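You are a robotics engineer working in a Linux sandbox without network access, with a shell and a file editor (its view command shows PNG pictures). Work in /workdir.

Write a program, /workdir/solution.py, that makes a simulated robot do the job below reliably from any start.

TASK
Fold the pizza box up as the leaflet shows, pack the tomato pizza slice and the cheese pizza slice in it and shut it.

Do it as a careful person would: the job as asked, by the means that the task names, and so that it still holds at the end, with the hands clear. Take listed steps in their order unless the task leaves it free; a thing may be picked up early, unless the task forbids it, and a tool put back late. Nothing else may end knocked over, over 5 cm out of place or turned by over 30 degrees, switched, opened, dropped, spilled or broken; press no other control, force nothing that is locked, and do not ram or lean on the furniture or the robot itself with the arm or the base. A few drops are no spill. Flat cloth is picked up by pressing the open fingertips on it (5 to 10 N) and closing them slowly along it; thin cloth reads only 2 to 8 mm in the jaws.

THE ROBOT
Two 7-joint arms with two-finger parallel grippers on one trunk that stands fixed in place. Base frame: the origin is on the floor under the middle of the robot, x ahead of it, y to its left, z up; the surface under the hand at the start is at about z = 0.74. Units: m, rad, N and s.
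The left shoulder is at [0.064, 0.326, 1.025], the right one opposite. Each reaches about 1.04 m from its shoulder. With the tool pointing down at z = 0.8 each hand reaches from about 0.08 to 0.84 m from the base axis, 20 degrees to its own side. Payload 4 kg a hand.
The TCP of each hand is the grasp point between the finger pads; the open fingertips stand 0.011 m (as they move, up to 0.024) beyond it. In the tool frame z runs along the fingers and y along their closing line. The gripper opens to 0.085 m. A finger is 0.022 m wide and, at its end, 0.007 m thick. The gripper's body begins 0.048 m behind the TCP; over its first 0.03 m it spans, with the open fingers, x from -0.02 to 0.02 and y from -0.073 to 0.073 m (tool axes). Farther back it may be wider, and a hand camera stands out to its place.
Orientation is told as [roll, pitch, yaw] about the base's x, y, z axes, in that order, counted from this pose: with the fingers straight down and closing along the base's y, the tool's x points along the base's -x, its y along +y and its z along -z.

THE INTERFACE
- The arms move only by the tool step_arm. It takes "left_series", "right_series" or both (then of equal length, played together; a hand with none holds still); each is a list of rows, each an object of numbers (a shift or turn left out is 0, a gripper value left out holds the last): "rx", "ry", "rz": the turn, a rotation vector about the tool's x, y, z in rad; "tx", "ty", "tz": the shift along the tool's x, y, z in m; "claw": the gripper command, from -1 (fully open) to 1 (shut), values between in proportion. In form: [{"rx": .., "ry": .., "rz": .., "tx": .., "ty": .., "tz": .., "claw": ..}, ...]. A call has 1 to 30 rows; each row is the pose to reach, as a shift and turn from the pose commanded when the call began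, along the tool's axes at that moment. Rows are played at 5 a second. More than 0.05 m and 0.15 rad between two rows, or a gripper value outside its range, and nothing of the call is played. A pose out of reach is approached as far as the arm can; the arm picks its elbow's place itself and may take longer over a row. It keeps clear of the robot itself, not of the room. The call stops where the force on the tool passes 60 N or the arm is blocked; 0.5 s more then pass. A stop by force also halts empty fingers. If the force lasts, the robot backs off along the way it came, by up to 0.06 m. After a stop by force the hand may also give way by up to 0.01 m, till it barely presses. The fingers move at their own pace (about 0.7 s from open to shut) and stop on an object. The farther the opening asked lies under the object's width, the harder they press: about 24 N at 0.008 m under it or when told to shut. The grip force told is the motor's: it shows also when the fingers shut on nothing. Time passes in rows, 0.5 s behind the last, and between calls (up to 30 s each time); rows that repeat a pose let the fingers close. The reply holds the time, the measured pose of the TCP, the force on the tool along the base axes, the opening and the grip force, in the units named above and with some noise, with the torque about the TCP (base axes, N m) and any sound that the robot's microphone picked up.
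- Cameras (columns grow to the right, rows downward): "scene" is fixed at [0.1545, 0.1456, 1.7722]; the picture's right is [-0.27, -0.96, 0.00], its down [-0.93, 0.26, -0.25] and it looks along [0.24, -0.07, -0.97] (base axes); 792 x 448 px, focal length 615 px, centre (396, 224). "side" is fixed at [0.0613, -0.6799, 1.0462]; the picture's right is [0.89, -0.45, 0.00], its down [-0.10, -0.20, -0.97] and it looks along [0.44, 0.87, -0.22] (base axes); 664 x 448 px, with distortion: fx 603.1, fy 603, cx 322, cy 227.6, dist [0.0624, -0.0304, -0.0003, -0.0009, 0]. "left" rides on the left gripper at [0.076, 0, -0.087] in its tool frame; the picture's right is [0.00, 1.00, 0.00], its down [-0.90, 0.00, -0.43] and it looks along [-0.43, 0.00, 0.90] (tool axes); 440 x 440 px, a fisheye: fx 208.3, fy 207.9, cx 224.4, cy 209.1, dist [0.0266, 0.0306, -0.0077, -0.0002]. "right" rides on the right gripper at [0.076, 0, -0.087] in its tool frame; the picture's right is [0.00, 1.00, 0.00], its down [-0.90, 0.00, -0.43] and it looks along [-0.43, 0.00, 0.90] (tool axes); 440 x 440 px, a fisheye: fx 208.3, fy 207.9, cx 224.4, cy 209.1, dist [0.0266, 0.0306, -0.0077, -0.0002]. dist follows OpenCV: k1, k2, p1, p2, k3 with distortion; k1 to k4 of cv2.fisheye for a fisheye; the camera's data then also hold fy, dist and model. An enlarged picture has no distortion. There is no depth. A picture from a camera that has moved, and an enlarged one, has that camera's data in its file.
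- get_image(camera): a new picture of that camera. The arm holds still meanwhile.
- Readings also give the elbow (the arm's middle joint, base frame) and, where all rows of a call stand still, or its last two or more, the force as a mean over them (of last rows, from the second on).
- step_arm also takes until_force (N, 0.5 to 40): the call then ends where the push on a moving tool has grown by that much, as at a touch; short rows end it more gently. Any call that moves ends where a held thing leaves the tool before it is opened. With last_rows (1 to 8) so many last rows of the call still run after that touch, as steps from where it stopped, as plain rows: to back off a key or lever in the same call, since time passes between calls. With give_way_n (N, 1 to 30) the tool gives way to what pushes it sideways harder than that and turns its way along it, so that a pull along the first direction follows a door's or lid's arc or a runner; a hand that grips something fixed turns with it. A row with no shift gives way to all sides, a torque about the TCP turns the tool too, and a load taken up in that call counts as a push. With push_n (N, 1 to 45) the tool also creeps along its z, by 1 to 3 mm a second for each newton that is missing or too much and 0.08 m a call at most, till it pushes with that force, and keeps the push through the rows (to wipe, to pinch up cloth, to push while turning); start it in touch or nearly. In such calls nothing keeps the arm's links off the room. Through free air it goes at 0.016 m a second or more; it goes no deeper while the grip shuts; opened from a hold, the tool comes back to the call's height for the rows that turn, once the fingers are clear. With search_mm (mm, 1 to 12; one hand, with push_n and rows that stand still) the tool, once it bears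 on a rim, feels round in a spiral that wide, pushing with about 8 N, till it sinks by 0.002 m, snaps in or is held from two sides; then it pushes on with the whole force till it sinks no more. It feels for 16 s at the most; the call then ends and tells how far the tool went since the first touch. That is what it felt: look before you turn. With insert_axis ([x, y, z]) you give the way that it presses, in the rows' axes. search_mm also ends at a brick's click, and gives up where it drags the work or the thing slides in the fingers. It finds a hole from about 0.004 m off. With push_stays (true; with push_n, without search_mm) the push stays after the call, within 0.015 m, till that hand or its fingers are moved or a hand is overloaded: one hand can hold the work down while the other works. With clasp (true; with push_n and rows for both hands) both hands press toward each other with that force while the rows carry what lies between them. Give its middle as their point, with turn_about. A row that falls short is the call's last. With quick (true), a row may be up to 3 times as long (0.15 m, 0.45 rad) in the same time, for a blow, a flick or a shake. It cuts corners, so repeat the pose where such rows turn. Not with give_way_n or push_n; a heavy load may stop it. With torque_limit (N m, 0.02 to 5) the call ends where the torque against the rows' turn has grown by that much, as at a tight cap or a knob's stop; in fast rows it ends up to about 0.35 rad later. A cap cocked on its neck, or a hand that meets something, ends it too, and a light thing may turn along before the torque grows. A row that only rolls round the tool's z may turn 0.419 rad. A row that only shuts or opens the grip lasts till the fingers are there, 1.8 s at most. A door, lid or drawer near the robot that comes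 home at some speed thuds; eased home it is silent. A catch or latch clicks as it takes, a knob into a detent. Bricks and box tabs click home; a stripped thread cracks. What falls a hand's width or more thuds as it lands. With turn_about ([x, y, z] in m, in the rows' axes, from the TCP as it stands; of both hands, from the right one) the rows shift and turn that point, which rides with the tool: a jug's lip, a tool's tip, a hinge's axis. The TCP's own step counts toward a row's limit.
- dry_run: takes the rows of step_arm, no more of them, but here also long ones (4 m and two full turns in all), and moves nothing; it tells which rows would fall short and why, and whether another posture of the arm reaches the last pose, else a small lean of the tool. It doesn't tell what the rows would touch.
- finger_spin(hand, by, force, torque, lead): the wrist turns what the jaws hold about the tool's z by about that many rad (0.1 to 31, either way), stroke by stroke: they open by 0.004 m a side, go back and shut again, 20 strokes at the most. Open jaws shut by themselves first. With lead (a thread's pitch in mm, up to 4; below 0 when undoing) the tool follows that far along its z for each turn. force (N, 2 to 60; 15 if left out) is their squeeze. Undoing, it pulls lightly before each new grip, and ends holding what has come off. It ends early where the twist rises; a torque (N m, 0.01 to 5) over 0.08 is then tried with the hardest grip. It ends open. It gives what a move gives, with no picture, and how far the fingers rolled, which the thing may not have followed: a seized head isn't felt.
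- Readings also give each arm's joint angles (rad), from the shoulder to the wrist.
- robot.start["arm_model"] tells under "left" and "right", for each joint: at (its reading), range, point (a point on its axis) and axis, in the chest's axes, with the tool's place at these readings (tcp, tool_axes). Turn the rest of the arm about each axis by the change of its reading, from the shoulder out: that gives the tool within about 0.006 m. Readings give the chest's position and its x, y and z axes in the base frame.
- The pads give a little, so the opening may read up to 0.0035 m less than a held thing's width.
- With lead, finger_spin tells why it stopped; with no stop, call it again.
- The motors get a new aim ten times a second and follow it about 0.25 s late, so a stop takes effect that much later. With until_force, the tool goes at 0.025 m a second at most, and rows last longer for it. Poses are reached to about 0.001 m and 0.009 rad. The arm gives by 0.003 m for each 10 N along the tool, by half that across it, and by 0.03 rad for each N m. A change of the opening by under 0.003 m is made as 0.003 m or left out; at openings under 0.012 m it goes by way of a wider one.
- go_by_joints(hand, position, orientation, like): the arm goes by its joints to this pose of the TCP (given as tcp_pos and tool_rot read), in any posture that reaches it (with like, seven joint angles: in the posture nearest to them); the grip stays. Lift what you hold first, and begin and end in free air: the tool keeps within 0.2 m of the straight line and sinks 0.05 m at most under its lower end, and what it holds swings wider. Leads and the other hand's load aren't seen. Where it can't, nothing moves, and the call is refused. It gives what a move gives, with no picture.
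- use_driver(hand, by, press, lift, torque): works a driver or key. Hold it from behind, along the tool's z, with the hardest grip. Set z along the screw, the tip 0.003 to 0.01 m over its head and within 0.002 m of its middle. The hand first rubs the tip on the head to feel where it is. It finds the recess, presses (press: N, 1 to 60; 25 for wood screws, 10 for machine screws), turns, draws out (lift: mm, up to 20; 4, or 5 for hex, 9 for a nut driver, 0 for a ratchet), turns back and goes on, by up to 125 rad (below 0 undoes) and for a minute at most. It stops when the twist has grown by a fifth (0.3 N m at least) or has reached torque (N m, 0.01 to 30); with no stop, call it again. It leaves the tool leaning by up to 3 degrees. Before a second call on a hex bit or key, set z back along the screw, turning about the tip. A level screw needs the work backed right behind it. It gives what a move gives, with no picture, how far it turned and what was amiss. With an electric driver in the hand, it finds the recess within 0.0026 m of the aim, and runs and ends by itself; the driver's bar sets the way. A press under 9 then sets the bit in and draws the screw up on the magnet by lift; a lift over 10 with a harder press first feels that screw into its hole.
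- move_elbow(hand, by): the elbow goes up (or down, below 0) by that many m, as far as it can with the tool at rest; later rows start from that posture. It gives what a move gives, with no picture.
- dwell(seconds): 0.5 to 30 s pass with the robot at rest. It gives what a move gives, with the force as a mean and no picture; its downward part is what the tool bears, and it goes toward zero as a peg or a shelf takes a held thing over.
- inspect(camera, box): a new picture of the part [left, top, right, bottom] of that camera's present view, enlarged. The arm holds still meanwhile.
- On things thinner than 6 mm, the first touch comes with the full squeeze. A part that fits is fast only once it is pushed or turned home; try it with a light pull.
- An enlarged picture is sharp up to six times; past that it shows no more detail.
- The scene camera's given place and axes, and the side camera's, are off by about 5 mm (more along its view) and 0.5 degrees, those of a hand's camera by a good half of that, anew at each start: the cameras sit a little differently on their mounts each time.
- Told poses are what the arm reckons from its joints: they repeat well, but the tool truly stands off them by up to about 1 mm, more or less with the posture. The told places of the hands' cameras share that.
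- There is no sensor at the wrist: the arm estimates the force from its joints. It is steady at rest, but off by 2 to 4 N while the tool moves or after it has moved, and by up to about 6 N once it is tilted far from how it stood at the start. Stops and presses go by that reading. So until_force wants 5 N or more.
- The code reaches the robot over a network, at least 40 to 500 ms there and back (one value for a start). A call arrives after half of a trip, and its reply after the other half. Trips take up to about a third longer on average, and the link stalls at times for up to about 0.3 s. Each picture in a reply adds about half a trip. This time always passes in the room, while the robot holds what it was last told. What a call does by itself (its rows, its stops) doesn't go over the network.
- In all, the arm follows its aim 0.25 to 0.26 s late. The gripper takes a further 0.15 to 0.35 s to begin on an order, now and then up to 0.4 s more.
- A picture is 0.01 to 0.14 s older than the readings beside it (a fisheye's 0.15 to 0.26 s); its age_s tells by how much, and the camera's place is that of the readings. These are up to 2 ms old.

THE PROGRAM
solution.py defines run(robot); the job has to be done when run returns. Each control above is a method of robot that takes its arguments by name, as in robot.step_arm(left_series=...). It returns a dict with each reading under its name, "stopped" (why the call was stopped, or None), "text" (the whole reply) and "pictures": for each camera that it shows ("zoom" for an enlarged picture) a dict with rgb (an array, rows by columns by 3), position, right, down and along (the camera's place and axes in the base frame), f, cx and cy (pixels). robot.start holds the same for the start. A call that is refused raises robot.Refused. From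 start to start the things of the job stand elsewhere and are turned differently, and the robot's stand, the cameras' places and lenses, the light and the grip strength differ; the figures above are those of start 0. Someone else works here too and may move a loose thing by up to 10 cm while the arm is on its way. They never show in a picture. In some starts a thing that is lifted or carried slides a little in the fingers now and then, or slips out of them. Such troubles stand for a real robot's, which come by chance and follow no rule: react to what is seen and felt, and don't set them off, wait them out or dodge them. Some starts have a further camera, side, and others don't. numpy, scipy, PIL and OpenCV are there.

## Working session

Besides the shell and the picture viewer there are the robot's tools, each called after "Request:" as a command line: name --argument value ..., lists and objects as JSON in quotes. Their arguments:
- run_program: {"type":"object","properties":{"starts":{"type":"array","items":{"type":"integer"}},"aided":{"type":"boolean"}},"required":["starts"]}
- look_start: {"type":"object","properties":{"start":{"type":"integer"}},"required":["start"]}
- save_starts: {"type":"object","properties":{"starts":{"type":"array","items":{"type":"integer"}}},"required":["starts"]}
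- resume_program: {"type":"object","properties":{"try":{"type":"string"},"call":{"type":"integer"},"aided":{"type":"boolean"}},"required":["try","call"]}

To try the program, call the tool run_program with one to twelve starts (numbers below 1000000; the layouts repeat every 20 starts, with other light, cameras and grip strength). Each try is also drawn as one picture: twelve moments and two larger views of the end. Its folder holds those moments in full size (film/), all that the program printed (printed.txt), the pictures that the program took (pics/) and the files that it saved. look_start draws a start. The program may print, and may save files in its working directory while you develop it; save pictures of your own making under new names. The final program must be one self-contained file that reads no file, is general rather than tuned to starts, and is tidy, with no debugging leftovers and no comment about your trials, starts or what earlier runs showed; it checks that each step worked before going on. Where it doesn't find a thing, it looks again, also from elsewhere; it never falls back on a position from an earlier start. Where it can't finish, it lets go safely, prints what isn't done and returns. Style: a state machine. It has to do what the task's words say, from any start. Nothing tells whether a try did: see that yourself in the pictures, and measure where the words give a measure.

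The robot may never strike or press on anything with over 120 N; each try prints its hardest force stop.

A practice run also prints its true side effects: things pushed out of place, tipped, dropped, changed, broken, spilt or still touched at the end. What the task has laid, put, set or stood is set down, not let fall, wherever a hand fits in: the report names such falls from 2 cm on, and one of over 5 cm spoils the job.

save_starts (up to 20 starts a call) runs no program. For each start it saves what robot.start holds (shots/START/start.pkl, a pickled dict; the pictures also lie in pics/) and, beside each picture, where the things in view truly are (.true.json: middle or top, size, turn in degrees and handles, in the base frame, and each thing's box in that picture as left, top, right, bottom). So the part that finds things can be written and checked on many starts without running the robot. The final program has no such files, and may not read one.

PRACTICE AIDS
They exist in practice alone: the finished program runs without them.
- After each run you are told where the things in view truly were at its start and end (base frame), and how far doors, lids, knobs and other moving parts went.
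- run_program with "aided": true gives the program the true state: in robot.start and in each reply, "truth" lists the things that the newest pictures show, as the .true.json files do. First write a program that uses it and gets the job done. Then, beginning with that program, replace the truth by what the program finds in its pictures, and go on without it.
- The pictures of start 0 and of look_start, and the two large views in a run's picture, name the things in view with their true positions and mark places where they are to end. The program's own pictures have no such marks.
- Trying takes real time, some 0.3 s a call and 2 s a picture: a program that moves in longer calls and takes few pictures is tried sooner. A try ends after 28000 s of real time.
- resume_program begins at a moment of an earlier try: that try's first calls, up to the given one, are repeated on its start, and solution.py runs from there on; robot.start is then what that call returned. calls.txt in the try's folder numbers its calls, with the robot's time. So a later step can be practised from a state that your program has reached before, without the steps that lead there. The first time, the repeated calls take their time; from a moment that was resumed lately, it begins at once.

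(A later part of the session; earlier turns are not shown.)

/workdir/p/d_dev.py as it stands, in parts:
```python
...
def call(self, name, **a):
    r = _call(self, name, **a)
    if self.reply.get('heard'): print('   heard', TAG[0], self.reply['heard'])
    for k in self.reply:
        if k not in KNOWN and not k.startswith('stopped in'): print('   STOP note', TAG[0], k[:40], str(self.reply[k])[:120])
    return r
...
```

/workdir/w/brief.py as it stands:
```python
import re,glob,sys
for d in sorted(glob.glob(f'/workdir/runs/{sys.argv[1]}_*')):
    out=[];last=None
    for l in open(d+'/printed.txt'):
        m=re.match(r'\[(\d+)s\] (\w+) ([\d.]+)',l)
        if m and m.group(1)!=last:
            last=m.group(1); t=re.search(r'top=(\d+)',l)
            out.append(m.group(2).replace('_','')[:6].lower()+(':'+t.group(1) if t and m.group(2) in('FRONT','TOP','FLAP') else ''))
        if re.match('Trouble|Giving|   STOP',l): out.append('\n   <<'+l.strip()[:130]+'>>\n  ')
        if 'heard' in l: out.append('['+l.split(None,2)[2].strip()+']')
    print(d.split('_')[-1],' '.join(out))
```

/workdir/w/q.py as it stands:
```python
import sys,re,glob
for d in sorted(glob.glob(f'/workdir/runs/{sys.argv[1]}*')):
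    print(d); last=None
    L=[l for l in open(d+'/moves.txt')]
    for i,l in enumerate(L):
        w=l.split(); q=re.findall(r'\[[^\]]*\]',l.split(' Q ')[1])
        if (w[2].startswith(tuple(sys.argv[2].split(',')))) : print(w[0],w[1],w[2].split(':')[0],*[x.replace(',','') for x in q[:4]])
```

Request:
run_program --starts '[125]' --aided true

```text
start 125: the program ran to its end; ended at 691 s after 336 calls; force stops 1, the hardest at 60 N; side effects: none; picture: runs/079_start125/film.png
truly, at the start (base frame, m): pizza box middle [0.351, 0.188, 0.741], turned 0.0 degrees; tomato pizza slice middle [0.609, -0.078, 0.757], turned -169.0 degrees; pizza box inside top [0.351, 0.19, 0.743], turned 0.0 degrees; cheese pizza slice middle [0.523, -0.095, 0.757], turned -169.0 degrees; pizza box right lid wing middle [0.445, 0.408, 0.741], turned to 0.0 degrees (shut 90.0, open 0.0); pizza box right back ear middle [0.455, 0.299, 0.741], turned to 0.0 degrees (shut 90.0, open 0.0); pizza box lid middle [0.349, 0.404, 0.741], turned to -0.0 degrees (shut 90.0, open 0.0); pizza box back wall middle [0.35, 0.299, 0.741], turned to -0.0 degrees (shut 90.0, open 0.0); clear pane middle [0.473, -0.25, 0.794], turned 0.0 degrees; leaflet middle [0.738, 0.29, 0.873], turned -95.0 degrees; pizza box lid flap middle [0.349, 0.505, 0.741], turned to 0.0 degrees (shut 90.0, open 0.0); pizza box right side middle [0.456, 0.189, 0.741], turned to 0.0 degrees (shut 90.0, open 0.0); pizza board middle [0.566, -0.087, 0.744], turned 101.0 degrees; pizza box inner wall middle [0.351, 0.023, 0.741], turned to 0.0 degrees (shut 90.0, open 0.0); pizza box right front ear middle [0.457, 0.076, 0.741], turned to -0.0 degrees (shut 90.0, open 0.0); pizza box left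 lid wing middle [0.254, 0.407, 0.741], turned to 0.0 degrees (shut 90.0, open 0.0)
truly, at the end (base frame, m): pizza box middle [0.423, 0.126, 0.741], turned -10.0 degrees; tomato pizza slice middle [0.609, -0.078, 0.757], turned -169.0 degrees; pizza box inside top [0.423, 0.128, 0.743], turned -10.0 degrees; cheese pizza slice middle [0.523, -0.095, 0.757], turned -169.0 degrees; pizza box wall top middle [0.409, 0.044, 0.79], turned to 86.9 degrees (shut 90.0, open 0.0); pizza box front wall middle [0.408, 0.04, 0.766], turned to 89.4 degrees (shut 90.0, open 0.0); pizza box inner wall middle [0.41, 0.047, 0.766], turned to 92.2 degrees (shut 90.0, open 0.0); pizza box right back ear middle [0.491, 0.2, 0.766], turned to 88.0 degrees (shut 90.0, open 0.0); pizza box left back ear middle [0.383, 0.219, 0.765], turned to 87.2 degrees (shut 90.0, open 0.0); pizza box right front ear middle [0.461, 0.035, 0.766], turned to 89.6 degrees (shut 90.0, open 0.0); pizza box left front ear middle [0.357, 0.053, 0.766], turned to 89.6 degrees (shut 90.0, open 0.0); pizza box back wall middle [0.442, 0.235, 0.741], turned to 0.0 degrees (shut 90.0, open 0.0); pizza box right side middle [0.503, 0.112, 0.766], turned to 89.8 degrees (shut 90.0, open 0.0); pizza box left side middle [0.343, 0.14, 0.766], turned to 90.0 degrees (shut 90.0, open 0.0); pizza box lid middle [0.459, 0.339, 0.741], turned to -0.0 degrees (shut 90.0, open 0.0); pizza box right lid wing middle [0.554, 0.326, 0.742], turned to 0.5 degrees (shut 90.0, open 0.0)
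truly, parts that move: pizza box right lid wing turns from 90 (shut) to 0 (open) degrees: 0 at the start, 0 to 0.7 on the way, 0.5 at the end; pizza box right back ear turns from 90 (shut) to 0 (open) degrees: 0 at the start, -29 to 148.5 on the way, 88 at the end; pizza box lid turns from 90 (shut) to 0 (open) degrees: -0 at the start, -0.8 to 0.1 on the way, -0 at the end; pizza box back wall turns from 90 (shut) to 0 (open) degrees: -0 at the start, -0.7 to 0.7 on the way, 0 at the end; pizza box lid flap turns from 90 (shut) to 0 (open) degrees: 0 at the start, 0 to 0.3 on the way, 0.2 at the end; pizza box right side turns from 90 (shut) to 0 (open) degrees: 0 at the start, 0 to 147 on the way, 89.8 at the end; pizza box inner wall turns from 90 (shut) to 0 (open) degrees: 0 at the start, 0 to 109.1 on the way, 92.2 at the end; pizza box right front ear turns from 90 (shut) to 0 (open) degrees: -0 at the start, -29.1 to 146.9 on the way, 89.6 at the end
 glance 0.84 [-0.6  1.6 -0. ] true-est [ 0.5  0.6 -0.2]
   STOP note PLACE stops so far 1, the hardest at 60 N
   STOP note PLACE stops so far 1, the hardest at 60 N
   STOP note PLACE stops so far 1, the hardest at 60 N
   STOP note PLACE left hand out of reach, approached as fa row 1 (row 1: joint 1 at its end (1 is at the shoulder); short by 0.015 m and 0.035 rad)
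   STOP note PLACE stops so far 1, the hardest at 60 N
Trouble while sliding the box to where there is room: the left hand fell short of its pose
   STOP note PLACE stops so far 1, the hardest at 60 N
   STOP note PLACE stops so far 1, the hardest at 60 N
   STOP note PLACE stops so far 1, the hardest at 60 N
   STOP note PLACE stops so far 1, the hardest at 60 N
[654s] PLACE 0.91 at [423.  124.4  -9.7] err [-0.  -0.6  0.3] | true fw=89 top=88 in=91 fS=90 fFE=90 fBE=88 nS=90 nFE=90 nBE=87 | off  clicks 2
   best [395. 110.  -6.] 0.3 now 28.9
   STOP note PLACE stops so far 1, the hardest at 60 N
   STOP note PLACE stops so far 1, the hardest at 60 N
   STOP note PLACE stops so far 1, the hardest at 60 N
   STOP note PLACE stops so far 1, the hardest at 60 N
   STOP note PLACE stops so far 1, the hardest at 60 N
   glance 0.83 [-1.4  0.7 -0.1] true-est [ 0.   0.6 -0.3]
   STOP note PLACE stops so far 1, the hardest at 60 N
   STOP note PLACE stops so far 1, the hardest at 60 N
   STOP note PLACE stops so far 1, the hardest at 60 N
   STOP note PLACE left hand out of reach, approached as fa row 1 (row 1: joint 1 at its end (1 is at the shoulder); short by 0.009 m and 0.0 rad)
   STOP note PLACE stops so far 1, the hardest at 60 N
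Trouble while sliding the box to where there is room: the left hand fell short of its pose
   STOP note PLACE stops so far 1, the hardest at 60 N
   STOP note PLACE stops so far 1, the hardest at 60 N
   STOP note PLACE stops so far 1, the hardest at 60 N
   STOP note PLACE stops so far 1, the hardest at 60 N
[686s] PLACE 0.94 at [422.7 125.7  -9.8] err [-0.3 -0.3  0.2] | true fw=89 top=87 in=92 fS=90 fFE=90 fBE=88 nS=90 nFE=90 nBE=87 | off top=3 clicks 2
   best [390. 110.  -6.] 0.3 now 32.9
Giving up: sliding the box to where there is room did not work in 9 tries. Not done: sliding the box to where there is room; folding up the back wall; folding the lid's far wing; folding the lid's near wing; folding the lid's flap; packing the two slices; shutting the lid.
   STOP note PLACE stops so far 1, the hardest at 60 N
   STOP note PLACE stops so far 1, the hardest at 60 N
```

```bash
cd /workdir; sed -i "s/not k.startswith('stopped in')/not k.startswith('stop')/" p/d_dev.py; sed -i '/stops so far/d' runs/079_start125/printed.txt; python3 w/q.py 079 park,hover,calib,drag,hold,take,slide | head -75; python3 w/brief.py 079 | head -8 | cut -c1-200
```

```text
/workdir/runs/079_start125
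29.5 FIND park [1.37 -0.58 1.44 1.67 -2.57 -1.56 1.61] [0.03 0.55 1.38] [-1.34 0.51 -1.69 1.7 -2.64 -1.52 1.17] [0.09 -0.53 1.4]
33.8 FIND calibrate [1.9 -0.58 1.74 1.95 -2.52 -1.17 1.17] [0.14 0.54 1.38] [0.6 0.94 -0.94 0.98 -2.43 -1.51 0.23] [0.34 -0.15 1.28]
37.4 FIND calibrate [2.51 -0.5 2.15 1.78 -2.68 -1.12 -0.51] [0.23 0.43 1.4] [0.19 0.88 -1.4 1.57 -2.27 -1.44 1.49] [0.38 -0.28 1.3]
40.9 FIND calibrate [2.56 -0.66 1.7 1.9 -2.44 -1.23 0.47] [0.28 0.46 1.36] [0.15 0.7 -1.03 1.53 -2.52 -1.27 0.3] [0.32 -0.3 1.35]
44.6 FIND calibrate [2.28 -1.03 1.21 2.06 -2.21 -1.6 1.83] [0.3 0.6 1.25] [0.41 0.72 -0.61 1.25 -2.74 -1.3 -1.01] [0.31 -0.23 1.34]
48.4 FIND calibrate [2.33 -0.68 1.61 1.96 -2.42 -1.25 0.6] [0.25 0.51 1.36] [0.34 0.79 -1.0 1.34 -2.48 -1.36 0.24] [0.34 -0.24 1.32]
51.1 FIND hover [2.24 -0.7 1.58 1.97 -2.4 -1.26 0.64] [0.23 0.53 1.35] [0.41 0.83 -0.98 1.25 -2.47 -1.39 0.23] [0.34 -0.21 1.31]
57.6 PLACE park [1.5 -0.86 1.18 1.66 -2.34 -1.8 1.31] [0.05 0.64 1.31] [-1.38 0.37 -1.56 1.7 -2.77 -1.44 1.34] [0.08 -0.48 1.42]
63.2 PLACE drag_blank [1.98 -0.87 1.55 2.12 -2.2 -1.24 0.7] [0.2 0.62 1.3] [0.58 0.87 -0.87 1.33 -2.48 -1.24 0.09] [0.33 -0.16 1.3]
64.4 PLACE hold [2.05 -0.95 1.69 2.2 -2.05 -1.14 0.61] [0.23 0.62 1.28] [0.58 0.87 -0.87 1.33 -2.48 -1.24 0.09] [0.33 -0.16 1.3]
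67.9 PLACE hold [2.13 -1.06 1.87 2.25 -1.83 -1.04 0.48] [0.27 0.63 1.24] [0.58 0.87 -0.87 1.33 -2.48 -1.24 0.09] [0.33 -0.16 1.3]
72.3 PLACE hold [2.14 -1.07 1.89 2.26 -1.81 -1.03 0.46] [0.27 0.63 1.23] [0.59 0.94 -0.83 1.39 -2.42 -1.13 0.04] [0.34 -0.15 1.28]
75.7 PLACE hold [2.14 -1.07 1.89 2.26 -1.81 -1.03 0.46] [0.27 0.63 1.23] [0.61 1.02 -0.78 1.44 -2.35 -1.01 -0.01] [0.36 -0.13 1.25]
79.0 PLACE drag_blank [2.14 -1.07 1.88 2.25 -1.81 -1.03 0.47] [0.27 0.63 1.23] [0.61 1.04 -0.78 1.43 -2.34 -1.0 -0.01] [0.36 -0.13 1.24]
85.3 PLACE hover [2.25 -0.72 1.56 1.96 -2.38 -1.29 0.61] [0.24 0.53 1.34] [0.42 0.82 -0.94 1.25 -2.5 -1.37 0.26] [0.34 -0.21 1.32]
92.8 PLACE park [1.51 -0.86 1.18 1.66 -2.34 -1.8 1.3] [0.05 0.64 1.31] [-1.37 0.35 -1.52 1.7 -2.79 -1.42 1.38] [0.08 -0.47 1.42]
97.7 PLACE drag_blank [1.99 -0.88 1.55 2.11 -2.19 -1.25 0.71] [0.2 0.62 1.3] [0.59 0.88 -0.87 1.31 -2.47 -1.26 0.1] [0.33 -0.16 1.3]
98.9 PLACE hold [2.05 -0.96 1.69 2.18 -2.04 -1.15 0.62] [0.23 0.63 1.27] [0.59 0.88 -0.87 1.31 -2.47 -1.25 0.1] [0.33 -0.16 1.3]
102.4 PLACE hold [2.13 -1.06 1.86 2.24 -1.83 -1.05 0.49] [0.27 0.63 1.23] [0.59 0.88 -0.87 1.31 -2.47 -1.25 0.1] [0.33 -0.16 1.3]
106.0 PLACE hold [2.14 -1.08 1.88 2.24 -1.81 -1.04 0.47] [0.27 0.63 1.23] [0.6 0.94 -0.83 1.38 -2.42 -1.14 0.05] [0.34 -0.15 1.28]
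109.5 PLACE hold [2.14 -1.08 1.88 2.24 -1.81 -1.04 0.47] [0.27 0.63 1.23] [0.62 1.03 -0.77 1.42 -2.36 -1.01 0.01] [0.36 -0.13 1.25]
117.2 PLACE drag_blank [2.24 -1.13 1.9 2.0 -1.86 -1.11 0.61] [0.3 0.62 1.21] [0.55 1.1 -0.77 1.25 -2.35 -1.08 0.17] [0.38 -0.14 1.22]
118.4 PLACE drag_blank [2.23 -1.13 1.89 2.02 -1.86 -1.11 0.6] [0.3 0.62 1.21] [0.55 1.1 -0.77 1.26 -2.35 -1.07 0.16] [0.38 -0.14 1.22]
119.4 PLACE drag_blank [2.23 -1.11 1.87 2.0 -1.9 -1.13 0.62] [0.3 0.62 1.22] [0.55 1.1 -0.78 1.25 -2.36 -1.11 0.18] [0.38 -0.14 1.22]
125.2 PLACE park [1.52 -0.87 1.17 1.66 -2.33 -1.82 1.29] [0.05 0.65 1.3] [-1.23 0.17 -1.16 1.7 -2.99 -1.38 1.62] [0.07 -0.39 1.44]
129.8 PLACE hover [2.25 -0.75 1.56 1.94 -2.36 -1.31 0.67] [0.24 0.54 1.34] [0.47 0.8 -0.86 1.22 -2.55 -1.37 0.25] [0.33 -0.2 1.32]
135.3 FAR_SIDE hold [2.49 -0.96 1.8 1.68 -2.17 -1.33 0.73] [0.34 0.52 1.27] [0.61 0.96 -0.79 1.3 -2.46 -1.16 0.09] [0.34 -0.14 1.27]
138.7 FAR_SIDE hold [2.5 -0.96 1.8 1.68 -2.17 -1.33 0.73] [0.34 0.52 1.27] [0.63 1.04 -0.72 1.35 -2.42 -1.03 0.05] [0.36 -0.12 1.24]
180.6 FAR_SIDE hover [2.25 -0.75 1.56 1.94 -2.35 -1.31 0.67] [0.25 0.54 1.34] [0.47 0.8 -0.85 1.23 -2.56 -1.36 0.26] [0.33 -0.2 1.32]
184.1 NEAR_SIDE hold [2.55 -0.92 1.87 1.96 -2.12 -1.11 0.46] [0.34 0.5 1.28] [0.57 0.75 -0.84 1.56 -2.53 -1.11 -0.02] [0.3 -0.18 1.34]
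187.5 NEAR_SIDE hold [2.61 -1.03 1.99 2.01 -1.96 -1.01 0.36] [0.38 0.5 1.25] [0.57 0.75 -0.84 1.56 -2.53 -1.11 -0.02] [0.3 -0.18 1.34]
230.0 NEAR_SIDE hover [2.24 -0.75 1.56 1.95 -2.36 -1.31 0.67] [0.24 0.54 1.34] [0.48 0.8 -0.86 1.22 -2.55 -1.37 0.26] [0.33 -0.2 1.32]
234.0 FRONT_EARS hold [2.5 -0.88 1.86 2.1 -2.11 -1.04 0.4] [0.32 0.51 1.3] [0.43 0.83 -0.82 1.38 -2.52 -1.19 0.23] [0.34 -0.21 1.31]
237.5 FRONT_EARS hold [2.58 -0.99 2.01 2.15 -1.91 -0.93 0.26] [0.36 0.5 1.26] [0.43 0.83 -0.82 1.38 -2.52 -1.19 0.23] [0.34 -0.21 1.31]
301.2 FRONT_EARS hover [2.23 -0.75 1.56 1.95 -2.36 -1.31 0.66] [0.24 0.55 1.34] [0.47 0.81 -0.86 1.22 -2.55 -1.37 0.26] [0.33 -0.2 1.32]
306.0 BACK_EARS hold [2.24 -0.83 1.67 2.05 -2.22 -1.19 0.61] [0.26 0.56 1.31] [0.56 1.0 -0.79 1.23 -2.44 -1.19 0.18] [0.36 -0.15 1.26]
309.6 BACK_EARS hold [2.24 -0.83 1.67 2.05 -2.22 -1.19 0.61] [0.26 0.56 1.31] [0.58 1.07 -0.73 1.28 -2.41 -1.06 0.14] [0.37 -0.14 1.23]
372.3 BACK_EARS hover [2.24 -0.74 1.57 1.94 -2.37 -1.3 0.68] [0.24 0.54 1.34] [0.46 0.8 -0.88 1.23 -2.54 -1.37 0.25] [0.33 -0.2 1.32]
378.4 FRONT hold [2.26 -1.3 1.43 2.13 -1.94 -1.35 1.9] [0.33 0.64 1.14] [0.65 0.57 -0.5 1.7 -2.82 -0.95 -1.28] [0.24 -0.2 1.38]
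381.9 FRONT hold [2.28 -1.41 1.57 2.18 -1.76 -1.28 1.86] [0.34 0.64 1.1] [0.65 0.57 -0.5 1.7 -2.82 -0.95 -1.28] [0.24 -0.2 1.38]
451.4 FRONT hover [2.22 -0.7 1.6 1.95 -2.4 -1.27 0.7] [0.23 0.54 1.35] [0.44 0.84 -0.96 1.21 -2.47 -1.41 0.23] [0.35 -0.21 1.31]
473.1 TOP hover [2.22 -0.71 1.59 1.95 -2.4 -1.28 0.7] [0.23 0.54 1.35] [0.44 0.84 -0.96 1.2 -2.47 -1.41 0.23] [0.34 -0.2 1.31]
480.3 PLACE park [1.5 -0.87 1.16 1.67 -2.33 -1.81 1.3] [0.05 0.65 1.3] [-1.38 0.36 -1.55 1.7 -2.78 -1.44 1.35] [0.08 -0.47 1.42]
482.6 PLACE take_tray [1.5 -0.87 1.16 1.67 -2.33 -1.81 1.3] [0.05 0.65 1.3] [-1.38 0.36 -1.54 1.7 -2.78 -1.44 1.35] [0.08 -0.47 1.42]
486.6 PLACE take_tray [2.84 -1.01 1.48 1.64 -2.14 -1.61 1.77] [0.4 0.42 1.26] [-1.38 0.36 -1.54 1.7 -2.78 -1.44 1.35] [0.08 -0.47 1.42]
488.9 PLACE take_tray [2.86 -1.18 1.64 1.82 -1.94 -1.42 1.66] [0.44 0.42 1.19] [-1.38 0.36 -1.54 1.7 -2.78 -1.44 1.35] [0.08 -0.47 1.42]
491.8 PLACE take_tray [2.88 -1.25 1.72 1.86 -1.84 -1.35 1.62] [0.45 0.42 1.16] [-1.38 0.36 -1.54 1.7 -2.78 -1.44 1.35] [0.08 -0.47 1.42]
494.0 PLACE take_tray [2.88 -1.25 1.72 1.86 -1.84 -1.35 1.62] [0.45 0.42 1.16] [-1.38 0.36 -1.54 1.7 -2.78 -1.44 1.35] [0.08 -0.47 1.42]
506.7 PLACE hover [2.22 -0.63 1.67 1.95 -2.46 -1.2 0.78] [0.22 0.52 1.37] [0.45 0.83 -0.92 1.21 -2.5 -1.39 0.25] [0.34 -0.2 1.31]
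514.3 PLACE park [1.46 -0.8 1.23 1.67 -2.39 -1.74 1.37] [0.04 0.63 1.32] [-1.38 0.34 -1.52 1.7 -2.8 -1.43 1.38] [0.07 -0.46 1.42]
516.5 PLACE take_tray [1.46 -0.8 1.23 1.67 -2.39 -1.74 1.37] [0.04 0.63 1.32] [-1.38 0.34 -1.52 1.7 -2.79 -1.43 1.37] [0.07 -0.46 1.42]
520.7 PLACE take_tray [3.06 -1.01 1.59 1.45 -2.13 -1.62 1.95] [0.41 0.35 1.25] [-1.38 0.34 -1.52 1.7 -2.79 -1.43 1.37] [0.07 -0.46 1.42]
523.1 PLACE take_tray [3.06 -1.17 1.72 1.62 -1.97 -1.41 1.84] [0.44 0.35 1.19] [-1.38 0.34 -1.52 1.7 -2.79 -1.43 1.37] [0.07 -0.46 1.42]
525.9 PLACE take_tray [3.06 -1.33 1.67 1.66 -1.8 -1.45 1.77] [0.47 0.35 1.13] [-1.38 0.34 -1.52 1.7 -2.79 -1.43 1.37] [0.07 -0.46 1.42]
528.1 PLACE take_tray [3.06 -1.33 1.67 1.66 -1.8 -1.45 1.77] [0.47 0.35 1.13] [-1.38 0.34 -1.52 1.7 -2.79 -1.43 1.37] [0.07 -0.46 1.42]
539.9 PLACE hover [2.52 -0.78 1.69 1.78 -2.34 -1.34 0.74] [0.31 0.49 1.33] [0.28 0.74 -0.92 1.38 -2.55 -1.31 0.15] [0.33 -0.26 1.34]
547.7 PLACE park [1.49 -0.86 1.17 1.68 -2.34 -1.8 1.3] [0.04 0.64 1.3] [-1.34 0.23 -1.35 1.7 -2.92 -1.39 1.52] [0.07 -0.42 1.44]
549.9 PLACE take_tray [1.49 -0.86 1.17 1.68 -2.34 -1.8 1.3] [0.04 0.64 1.3] [-1.34 0.23 -1.35 1.7 -2.92 -1.39 1.52] [0.07 -0.42 1.44]
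553.7 PLACE take_tray [3.06 -0.94 1.68 1.47 -2.21 -1.54 1.97] [0.4 0.34 1.28] [-1.34 0.23 -1.35 1.7 -2.92 -1.39 1.52] [0.07 -0.42 1.44]
555.5 PLACE take_tray [3.06 -1.27 1.59 1.64 -1.87 -1.53 1.76] [0.46 0.35 1.15] [-1.34 0.23 -1.35 1.7 -2.92 -1.39 1.52] [0.07 -0.42 1.44]
567.0 PLACE hover [2.53 -0.71 1.76 1.8 -2.41 -1.27 0.78] [0.29 0.47 1.35] [0.29 0.71 -0.9 1.41 -2.58 -1.28 0.18] [0.32 -0.26 1.35]
575.0 PLACE park [1.45 -0.78 1.24 1.68 -2.4 -1.73 1.37] [0.03 0.62 1.33] [-1.2 0.14 -1.11 1.7 -3.01 -1.38 1.63] [0.07 -0.38 1.44]
577.2 PLACE take_tray [1.45 -0.78 1.24 1.68 -2.4 -1.73 1.37] [0.03 0.62 1.33] [-1.2 0.14 -1.11 1.7 -3.0 -1.38 1.63] [0.07 -0.38 1.44]
581.2 PLACE take_tray [3.07 -1.02 1.58 1.46 -2.12 -1.62 1.92] [0.42 0.34 1.25] [-1.2 0.14 -1.11 1.7 -3.0 -1.38 1.63] [0.07 -0.38 1.44]
583.0 PLACE take_tray [3.06 -1.33 1.52 1.64 -1.82 -1.6 1.74] [0.47 0.35 1.13] [-1.2 0.14 -1.11 1.7 -3.0 -1.38 1.63] [0.07 -0.38 1.44]
591.3 PLACE hover [2.52 -0.78 1.68 1.8 -2.34 -1.33 0.72] [0.3 0.49 1.33] [0.3 0.7 -0.86 1.4 -2.61 -1.28 0.2] [0.32 -0.26 1.35]
598.5 PLACE park [1.49 -0.85 1.18 1.67 -2.35 -1.79 1.31] [0.04 0.64 1.31] [-1.08 0.12 -0.95 1.7 -3.05 -1.37 1.68] [0.07 -0.37 1.44]
600.8 PLACE take_tray [1.49 -0.85 1.18 1.67 -2.35 -1.79 1.31] [0.04 0.64 1.31] [-1.08 0.11 -0.95 1.71 -3.05 -1.37 1.68] [0.07 -0.37 1.44]
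605.0 PLACE take_tray [3.06 -0.99 1.61 1.48 -2.15 -1.58 1.93] [0.41 0.35 1.26] [-1.08 0.11 -0.95 1.71 -3.05 -1.37 1.68] [0.07 -0.37 1.44]
606.6 PLACE take_tray [3.06 -1.23 1.64 1.64 -1.9 -1.48 1.78] [0.46 0.35 1.17] [-1.08 0.11 -0.95 1.71 -3.05 -1.37 1.68] [0.07 -0.37 1.44]
609.6 PLACE take_tray [3.06 -1.39 1.6 1.68 -1.74 -1.53 1.72] [0.47 0.35 1.11] [-1.08 0.11 -0.95 1.71 -3.05 -1.37 1.68] [0.07 -0.37 1.44]
611.9 PLACE take_tray [3.06 -1.4 1.59 1.69 -1.74 -1.52 1.72] [0.47 0.35 1.1] [-1.08 0.11 -0.95 1.71 -3.05 -1.37 1.68] [0.07 -0.37 1.44]
623.2 PLACE hover [2.52 -0.87 1.58 1.79 -2.26 -1.42 0.64] [0.32 0.5 1.3] [0.32 0.69 -0.82 1.4 -2.63 -1.27 0.21] [0.31 -0.25 1.35]
631.5 PLACE park [1.49 -0.84 1.2 1.66 -2.36 -1.78 1.33] [0.04 0.64 1.31] [-1.0 0.1 -0.85 1.71 -3.07 -1.37 1.71] [0.07 -0.37 1.44]
start125 find 
   <<STOP PLACE stopped in row 2 (left hand): the force on the tool passed its limit a>>
   
   <<Trouble while sliding the box to where there is room: stopped in row 2 (left hand): the force on the tool passed its limit at 60 N>>
   place place farsid nearsi fronte backea [click, click] front:94 top:95 
   <<STOP note PLACE left hand out of reach, approached as fa row 8 (row 8: joint 1 at its end (1 is at the shoulder); short by 0.011 m>>
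   
   <<Trouble while sliding the box to where there is room: the left hand fell short of its pose>>
```

```bash
cd /workdir; awk '$1>60 && $1<125' runs/079_start125/moves.txt | sed 's/ Q .*\] \(stopped.*\)\?/ \1/' | cut -c1-200; head -12 runs/079_start125/printed.txt | cut -c1-150;  awk '$1>55 && $1<90' runs/073_start125/moves.txt | cut -c1-200
```

```text
63.2 PLACE drag_blank:779 lr L [39.6 199.8 130.3] w0 g[-0.3 -0.2 0.3] F[0. -2. 1.] R [0.6 -50.8 130.7] w0 g[0.6 -0.8 0.7] F[-2. -0. -1.]  
64.4 PLACE hold:748 l L [39.4 199.5 74.6] w0 g[-0.5 -0.6 -0.4] F[2. -1. 2.] R [0.6 -50.8 130.5] w0 g[0.6 -0.8 0.5] F[-2. -1. -1.]  
67.9 PLACE hold:750 l L [39.7 199.6 10. ] w0 g[-0.2 -0.4 0. ] F[2. -3. 1.] R [0.6 -50.8 130.5] w0 g[0.6 -0.8 0.5] F[-2. -1. -1.]  
69.5 PLACE press:742 l L [39.8 200. 2.6] w0 g[-0.2 -0.1 3.6] F[2. -2. 12.] R [0.4 -50.9 130.5] w0 g[0.4 -0.9 0.5] F[-2. -1. -1.]  
70.3 PLACE press:744 l L [39.8 200. 2.6] w0 g[-0.2 -0.1 4. ] F[2. -2. 12.] R [0.4 -50.9 130.5] w0 g[0.4 -0.9 0.5] F[-2. -1. -1.]  
72.3 PLACE hold:748 r L [39.8 200. 2.6] w0 g[-0.2 -0.1 4. ] F[2. -2. 12.] R [0.1 -49.8 74.8] w0 g[0.1 0.2 -0.2] F[-0. -0. -0.]  
75.7 PLACE hold:750 r L [39.8 200. 2.6] w0 g[-0.2 -0.1 4. ] F[2. -2. 12.] R [-0.6 -50.2 10. ] w0 g[-0.6 -0.2 0. ] F[-1. -0. -1.]  
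77.3 PLACE press:742 r L [39.8 200. 2.6] w0 g[-0.2 -0.1 4. ] F[2. -2. 12.] R [0.5 -49.8 2.3] w0 g[0.5 0.2 3.3] F[-2. -1. 6.]  
78.1 PLACE press:744 r L [39.8 200. 2.6] w0 g[-0.2 -0.1 4. ] F[2. -2. 12.] R [0.6 -49.8 2.2] w0 g[0.5 0.2 6.2] F[-3. -3. 11.]  
79.0 PLACE drag_blank:783 lr L [40.1 200.3 3. ] w0 g[0. 0. 0.] F[2. -1. 1.] R [1.5 -48.8 2.7] w0 g[0. 0. 0.] F[-1. 1. -0.] stopped in row 2 (left hand): the force on the tool passed i 
81.4 PLACE let_go:1199 lr L [40.7 199.5 2.9] w12 g[0.5 -0.8 0.4] F[2. -1. 2.] R [1.6 -48.8 2.5] w12 g[0.1 -0. 0.3] F[-1. 1. 1.]  
83.0 PLACE rise:673 lr L [41.4 200.3 199.6] w12 g[1.2 -0. -0.1] F[2. -2. -1.] R [1.3 -48.5 199.5] w12 g[-0.2 0.3 -0.2] F[-1. 0. -2.]  
83.9 PLACE rise:673 lr L [41.4 199.9 199.5] w12 g[1.3 -0.4 -0.2] F[2. -2. -1.] R [1.4 -48.8 199.5] w12 g[-0.1 0. -0.2] F[-1. 0. -1.]  
85.3 PLACE hover:696 lr L [60.9 98.9 200. ] w85 g[1.2 -0.8 0. ] F[1. -2. 1.] R [60.2 -100.5 199.4] w85 g[0.5 -0.2 -0.6] F[-3. -1. -0.]  
89.3 PLACE rise:673 lr L [57.6 97.4 332.8] w85 g[0.9 -0.6 -0.3] F[2. -1. 1.] R [57. -101.6 333.2] w85 g[-0. 0.4 0.1] F[0. 1. -4.]  
92.8 PLACE park:682 lr L [-9.8 370.7 320. ] w85 g[1.9 -0.5 -0. ] F[2. -1. 0.] R [25.9 -589. 320. ] w85 g[1.3 -0. -0. ] F[-1. 1. -0.]  
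97.7 PLACE drag_blank:779 lr L [40.6 199.9 129.9] w0 g[0.6 -0.1 -0.1] F[2. -2. 0.] R [0.1 -50.1 129.4] w0 g[0.1 0. -0.6] F[-1. -1. -2.]  
98.9 PLACE hold:748 l L [40.5 199.7 74.9] w0 g[0.6 -0.3 -0.1] F[2. -1. 2.] R [0.1 -50.1 129.4] w0 g[0.1 0. -0.6] F[-2. -1. -2.]  
102.4 PLACE hold:750 l L [40.7 199.6 10.1] w0 g[0.7 -0.4 0.1] F[-0. -1. 0.] R [0.1 -50.1 129.3] w0 g[0.1 0. -0.7] F[-1. -1. -2.]  
104.0 PLACE press:742 l L [40.7 199.8 2.8] w0 g[0.7 -0.3 3.8] F[-1. -2. 13.] R [-0.1 -50.2 129.3] w0 g[-0.1 -0.1 -0.7] F[-1. -1. -2.]  
104.8 PLACE press:744 l L [40.7 199.8 2.8] w0 g[0.7 -0.3 3.8] F[-1. -2. 12.] R [-0.1 -50.2 129.3] w0 g[-0.1 -0.1 -0.7] F[-1. -1. -2.]  
106.0 PLACE hold:748 r L [40.7 199.8 2.8] w0 g[0.7 -0.3 3.8] F[-1. -2. 13.] R [-0.1 -50.7 74.3] w0 g[-0.1 -0.6 -0.7] F[-2. -0. -1.]  
109.5 PLACE hold:750 r L [40.7 199.7 2.8] w0 g[0.7 -0.3 3.8] F[-0. -1. 12.] R [-0.1 -50.2 9.5] w0 g[-0.1 -0.1 -0.5] F[-1. 1. -1.]  
111.1 PLACE press:742 r L [40.7 199.8 2.8] w0 g[0.7 -0.3 3.8] F[-1. -2. 12.] R [-0.2 -49.7 2.2] w0 g[-0.2 0.3 3.2] F[-1. 0. 5.]  
111.9 PLACE press:744 r L [40.7 199.8 2.8] w0 g[0.7 -0.3 3.8] F[-0. -1. 12.] R [-0.2 -49.7 2.1] w0 g[-0.3 0.3 6.8] F[-2. -3. 10.]  
117.2 PLACE drag_blank:783 lr L [117.3 195.4 2.9] w0 g[4.5 -0.3 3.9] F[6. -2. 9.] R [72.9 -51.9 2.2] w0 g[1.1 2.2 6.9] F[-0. 0. 11.]  
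118.4 PLACE drag_blank:785 lr L [112.1 195.2 2.7] w0 g[3.8 -0.8 3.7] F[4. -3. 9.] R [72.1 -52.5 2.4] w0 g[1.4 3.7 7.1] F[2. 4. 9.]  
119.4 PLACE drag_blank:786 lr L [112.1 194.8 13.5] w0 g[0.2 -0.4 -0.5] F[1. -2. 1.] R [72.1 -53.3 9.6] w0 g[0.2 -0.5 -0.7] F[-2. -2. -2.]  
121.6 PLACE rise:673 lr L [40.7 198.7 320.2] w0 g[1.4 -0.8 0. ] F[2. -1. 0.] R [-0.2 -48.5 319.8] w0 g[-0.5 0.1 -0.4] F[-1. 2. -3.]  
[51s] FIND 0.77 at [350.2 187.1   0.3] err [-0.8 -0.9  0.3] | true  | off  clicks 0
   mounts [-0.1  0.2  0.7 -0.2  0.2 -0.1  0.5  0.5  0. ] [-0.   1.7 -1.   0.1 -0.2 -0.  -0.5 -0.5  0. ] [ 0.7  0.2 -0.5 -0.1  0.  -0.1  0.  -0.   0. ]
   glance 0.39 [ 0.2  0.  -0.1] true-est [ 0.8  0.9 -0.3]
   press left depth 4.4 F [-0.7  1.2 10.8] give [-0.2 -0.1  4. ]
   glance 0.46 [-1.3  0.8  0.1] true-est [ 0.8  0.9 -0.3]
   press right depth 7.0 F [-2.1 -3.2 12.3] give [0.5 0.2 6.2]
   STOP PLACE stopped in row 2 (left hand): the force on the tool passed its limit a
Trouble while sliding the box to where there is room: stopped in row 2 (left hand): the force on the tool passed its limit at 60 N (the readings are f
[85s] PLACE 0.76 at [353.1 188.9   0.2] err [-0.9 -1.1  0.2] | true  | off  clicks 0
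   best [425. 185.   0.] 0.1 now 359.8
   glance 0.42 [ 0.6 -0.2 -0. ] true-est [ 0.9  1.1 -0.2]
   press left depth 4.0 F [-0.5 -0.4 12.2] give [ 0.7 -0.3  3.8]
57.6 PLACE park:683 lr L [-7.9 373.1 319.9] w85 g[0. 0. -0.1] F[2. -2. 1.] R [25.7 -587.3 320. ] w85 g[-0.4 -0.2 -0. ] F[-1. 1. -2.]  
62.7 PLACE drag_blank:780 lr L [39.6 199.9 130.3] w0 g[-0.4 0. 0.3] F[1. -2. 1.] R [-0.4 -49.2 129.6] w0 g[-0.4 0.8 -0.4] F[-1. -1. -1.]  
63.9 PLACE hold:749 l L [39.8 199.3 75.2] w0 g[-0.2 -0.6 0.2] F[2. -4. 2.] R [0. -49.6 129.9] w0 g[0. 0.3 -0.1] F[-2. -0. -1.]  
67.3 PLACE hold:751 l L [39.9 200. 9.8] w0 g[-0.1 0.1 -0.2] F[2. -2. 1.] R [-0.1 -49.6 129.8] w0 g[-0.1 0.3 -0.2] F[-2. -0. -1.]  
69.0 PLACE press:743 l L [40.4 200.2 2.9] w0 g[0.4 0.2 3.9] F[1. -2. 12.] R [-0.2 -49.7 129.8] w0 g[-0.2 0.2 -0.2] F[-2. -0. -1.]  
69.8 PLACE press:745 l L [40.4 200.2 2.9] w0 g[0.4 0.2 4.1] F[1. -2. 12.] R [-0.2 -49.7 129.8] w0 g[-0.2 0.2 -0.2] F[-2. -0. -1.]  
71.0 PLACE hold:749 r L [40.4 200.2 2.9] w0 g[0.4 0.2 4.1] F[1. -3. 12.] R [0. -50.1 75.1] w0 g[0. -0.2 0.1] F[-1. 0. -1.]  
74.4 PLACE hold:751 r L [40.4 200.2 2.9] w0 g[0.4 0.2 4.1] F[1. -2. 12.] R [0. -50. 10.2] w0 g[0. -0.1 0.2] F[-1. 1. 1.]  
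76.0 PLACE press:743 r L [40.4 200.2 2.9] w0 g[0.4 0.2 4.1] F[1. -2. 12.] R [0.3 -49.6 2.4] w0 g[0.2 0.3 3.4] F[-1. -1. 4.]  
76.8 PLACE press:745 r L [40.5 200.2 2.9] w0 g[0.4 0.2 4.1] F[1. -2. 12.] R [0.3 -49.6 2.2] w0 g[0.2 0.3 7.2] F[-2. -4. 12.]  
81.4 PLACE drag_blank:784 lr L [120.1 198.4 2.9] w0 g[3.8 1. 4.1] F[7. 1. 8.] R [76.9 -50.5 2.2] w0 g[2.3 1.7 7.2] F[2. 3. 8.]  
82.7 PLACE drag_blank:786 lr L [115.2 196.8 2.8] w0 g[2.8 0.4 4. ] F[7. 1. 9.] R [75.6 -51.7 2.1] w0 g[3.2 2.1 7.1] F[3. 4. 7.]  
83.7 PLACE drag_blank:787 lr L [114.9 196.8 14.2] w0 g[-0.1 0.1 0.4] F[1. -3. 0.] R [75.4 -52.2 9.8] w0 g[-0. -0.3 -0.2] F[-0. 1. -2.]  
85.9 PLACE rise:674 lr L [39. 199.5 320.2] w0 g[-0.1 0.2 0. ] F[1. -2. 0.] R [0.4 -50.4 320.5] w0 g[-0.5 -0.9 0.3] F[-1. 1. -2.]  
89.5 PLACE park:683 lr L [-85.2 374.8 319.7] w85 g[-0.2 -0.2 -0.3] F[2. -2. 1.] R [-45.3 -585.7 320.7] w85 g[-0.3 -0.7 0.7] F[-0. 1. -3.]  
```

```bash
cd /workdir; wc -l p/*.py; cat p/1_motion.py
```

```text
  223 p/1_motion.py
  384 p/2_sight.py
  593 p/3_job.py
   84 p/4_states.py
  145 p/d_dev.py
    0 p/t_a.py
    6 p/t_b.py
   20 p/t_survey.py
 1455 total
"""Fold a pizza box, pack two slices in it and shut it.

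Lengths are in mm and angles in degrees. The box frame has its origin on the table under the middle
of the base panel, +Y toward the lid and +X toward the side that is farther from the robot.
"""
import re
from collections import Counter, namedtuple
from contextlib import suppress
from enum import Enum

import cv2
import numpy as np
from scipy import ndimage
from scipy.spatial.transform import Rotation

X, Y, Z = np.eye(3)
TABLE = 740.0
DOWN = np.diag([-1.0, 1.0, -1.0])


class Trouble(Exception):
    """A step did not go as planned."""


def cos(angle):
    return np.cos(np.radians(angle))


def sin(angle):
    return np.sin(np.radians(angle))


def spin(axis, angle):
    """The matrix of a turn about a unit axis."""
    return cv2.Rodrigues(np.asarray(axis, float) * np.radians(angle))[0]


def rotvec(matrix):
    return Rotation.from_matrix(matrix).as_rotvec()


def unit(vector):
    return vector / np.linalg.norm(vector)


def tool(camera, lean_x=0.0, lean_y=0.0):
    """Tool axes with the fingers down, the camera toward an azimuth and the wrist leaning toward +X and +Y."""
    up = unit(np.array([np.tan(np.radians(lean_x)), np.tan(np.radians(lean_y)), 1.0]))
    axis = np.cross(Z, up)
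    lean = Rotation.from_rotvec(axis / np.sinc(np.arccos(up[2]) / np.pi)).as_matrix()
    return lean @ spin(Z, camera - 180) @ DOWN


def tip_length(opening):
    """How far the fingertips stand beyond the TCP."""
    return np.interp(opening, [0, 10, 20, 30, 40, 50, 60, 70, 85],
                     [23.8, 24.3, 24.3, 23.7, 22.5, 20.9, 18.7, 16.0, 10.9])


Aim = namedtuple('Aim', 'point axes opening')


def shifted(aim, shift):
    return aim._replace(point=aim.point + shift)


class Frame:
    """A level frame on the table; it makes hand poses from places given in it."""

    def __init__(self, x, y, yaw, z=TABLE):
        self.origin = np.array([x, y, z], float)
        self.yaw = yaw
        self.axes = spin(Z, yaw)

    def world(self, points):
        return np.asarray(points, float) @ self.axes.T + self.origin

    def local(self, points):
        return (np.asarray(points, float) - self.origin) @ self.axes

    def tips(self, point, axes, opening):
        """The middle between the two fingertips at a point."""
        return Aim(self.world(point - axes[:, 2] * tip_length(opening)), self.axes @ axes, opening)

    def transfer(self, aim, other):
        """The aim that stands in another frame as the given one stands in this."""
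        return Aim(other.world(self.local(aim.point)), other.axes @ self.axes.T @ aim.axes, aim.opening)

    def pad(self, point, axes, opening, side):
        """The inner tip edge of the finger that lies toward `side` at a point."""
        toward = axes[:, 1] * np.sign(axes[:, 1] @ side)
        return self.tips(point - toward * opening / 2, axes, opening)


ROBOT = Frame(0, 0, 0)


# ---------------------------------------------------------------- moving the arms

class Hand:
    """One hand: its last command and its readings."""

    def __init__(self, rig, name):
        self.rig, self.name = rig, name
        self.aim = Aim(self.point, self.axes, min(85.0, self.opening))

    def read(self, key):
        return np.array(self.rig.reply[f'{self.name}_{key}'])

    @property
    def point(self):
        return self.read('tcp_pos') * 1000

    @property
    def axes(self):
        return Rotation.from_euler('xyz', self.read('tool_rot')).as_matrix() @ DOWN

    @property
    def opening(self):
        return float(self.read('opening')) * 1000

    @property
    def give(self):
        """How far the hand has been pushed off its commanded place."""
        return self.point - self.aim.point

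    def go(self, *way, **options):
        return self.rig.move({self: way}, **options)

    def grip(self, opening):
        self.go(self.aim._replace(opening=opening), rest=4)


def split(start, way, step, turn):
    """Rows from a start through the aims of a way, none longer than step and turn."""
    rows = []
    for aim in way:
        shift, twist = aim.point - start.point, rotvec(start.axes.T @ aim.axes)
        count = int(np.ceil(max(np.linalg.norm(shift) / step, np.linalg.norm(twist) / np.radians(turn), 1e-6)))
        for part in np.arange(1, count + 1) / count:
            axes = start.axes @ Rotation.from_rotvec(twist * part).as_matrix()
            rows.append(Aim(start.point + shift * part, axes, aim.opening))
        start = aim
    return rows


class Rig:
    """Both arms, moved through lists of aims."""

    def __init__(self, robot):
        self.robot, self.reply = robot, robot.start
        self.left, self.right = self.hands = Hand(self, 'left'), Hand(self, 'right')
        self.clicks = 0

    def call(self, name, **arguments):
        try:
            self.reply = getattr(self.robot, name)(**arguments)
        except self.robot.Refused as refusal:
            raise Trouble(f'{name} was refused: {refusal}') from None
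        self.clicks += str(self.reply.get('heard', '')).count('click')
        return self.reply['stopped']

    def dwell(self, seconds):
        self.call('dwell', seconds=seconds)

    def send(self, rows, **options):
        """Play one call of rows and return why it stopped, if it did."""
        for hand, aims in rows.items():
            series = options[f'{hand.name}_series'] = []
            for aim in aims:
                shift = (aim.point - hand.aim.point) @ hand.aim.axes / 1000
                twist = rotvec(hand.aim.axes.T @ aim.axes)
                claw = np.clip(1 - aim.opening / 42.5, -1, 1)
                series.append(dict(zip(('tx', 'ty', 'tz', 'rx', 'ry', 'rz', 'claw'),
                                       map(float, (*shift, *twist, claw)))))
        stopped = self.call('step_arm', **options)
        for hand, aims in rows.items():
            hand.aim = aims[-1]
        short = [hand for hand in rows if f'{hand.name} hand out of reach' in self.reply['text']]
        for hand in self.hands if stopped else short:
            hand.aim = Aim(hand.point, hand.axes, hand.aim.opening)
        if short and not stopped:
            raise Trouble(f'the {short[0].name} hand fell short of its pose')
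        return stopped

    def move(self, ways, step=40.0, turn=7.5, rest=0, held=lambda: True, **options):
        """Move the hands along their ways together; tell whether a touch ended the move early.

        Card that springs off a finger stops a call like a dropped load, and a stop relaxes both arms.
        As long as `held` says that no load is lost, the idle hand takes up its press again and the move goes on.
        """
        rows = {hand: split(hand.aim, way, step, turn) for hand, way in ways.items()}
        idle = {hand: hand.aim for hand in self.hands if hand not in ways}
        count = max(map(len, rows.values())) + rest
        rows = {hand: aims + aims[-1:] * (count - len(aims)) for hand, aims in rows.items()}
        while any(rows.values()):
            stopped = self.send({hand: aims[:30] for hand, aims in rows.items()}, **options)
            if not held():
                raise Trouble('the load has slipped out of the fingers')
            if not stopped:
                rows = {hand: aims[30:] for hand, aims in rows.items()}
                continue
            if 'left the tool' not in stopped and 'until_force' in options:
                return True
            if 'left the tool' not in stopped:
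                raise Trouble(stopped)
            for hand, aim in idle.items():
                if np.linalg.norm(aim.point - hand.aim.point) > 2:
                    self.send({hand: split(hand.aim, [aim], 6, turn)})
            row = re.search(r'row (\d+)', stopped)
            rows = {hand: aims[min(int(row.group(1)) if row else 30, len(aims)) - 1:] for hand, aims in rows.items()}
            leads = {hand: split(hand.aim, aims[:1], step, turn) for hand, aims in rows.items()}
            count = max(map(len, leads.values()))
            rows = {hand: leads[hand] + aims[:1] * (count - len(leads[hand])) + aims[1:]
                    for hand, aims in rows.items()}
        return False

    def swing(self, hand, aim, posture):
        """Go to an aim by the joints, in the posture nearest to the given one."""
        orientation = Rotation.from_matrix(aim.axes @ DOWN).as_euler('xyz')
        self.call('go_by_joints', hand=hand.name, position=(aim.point / 1000).tolist(),
                  orientation=orientation.tolist(), like=list(posture))
        hand.aim = aim._replace(opening=hand.aim.opening)
```

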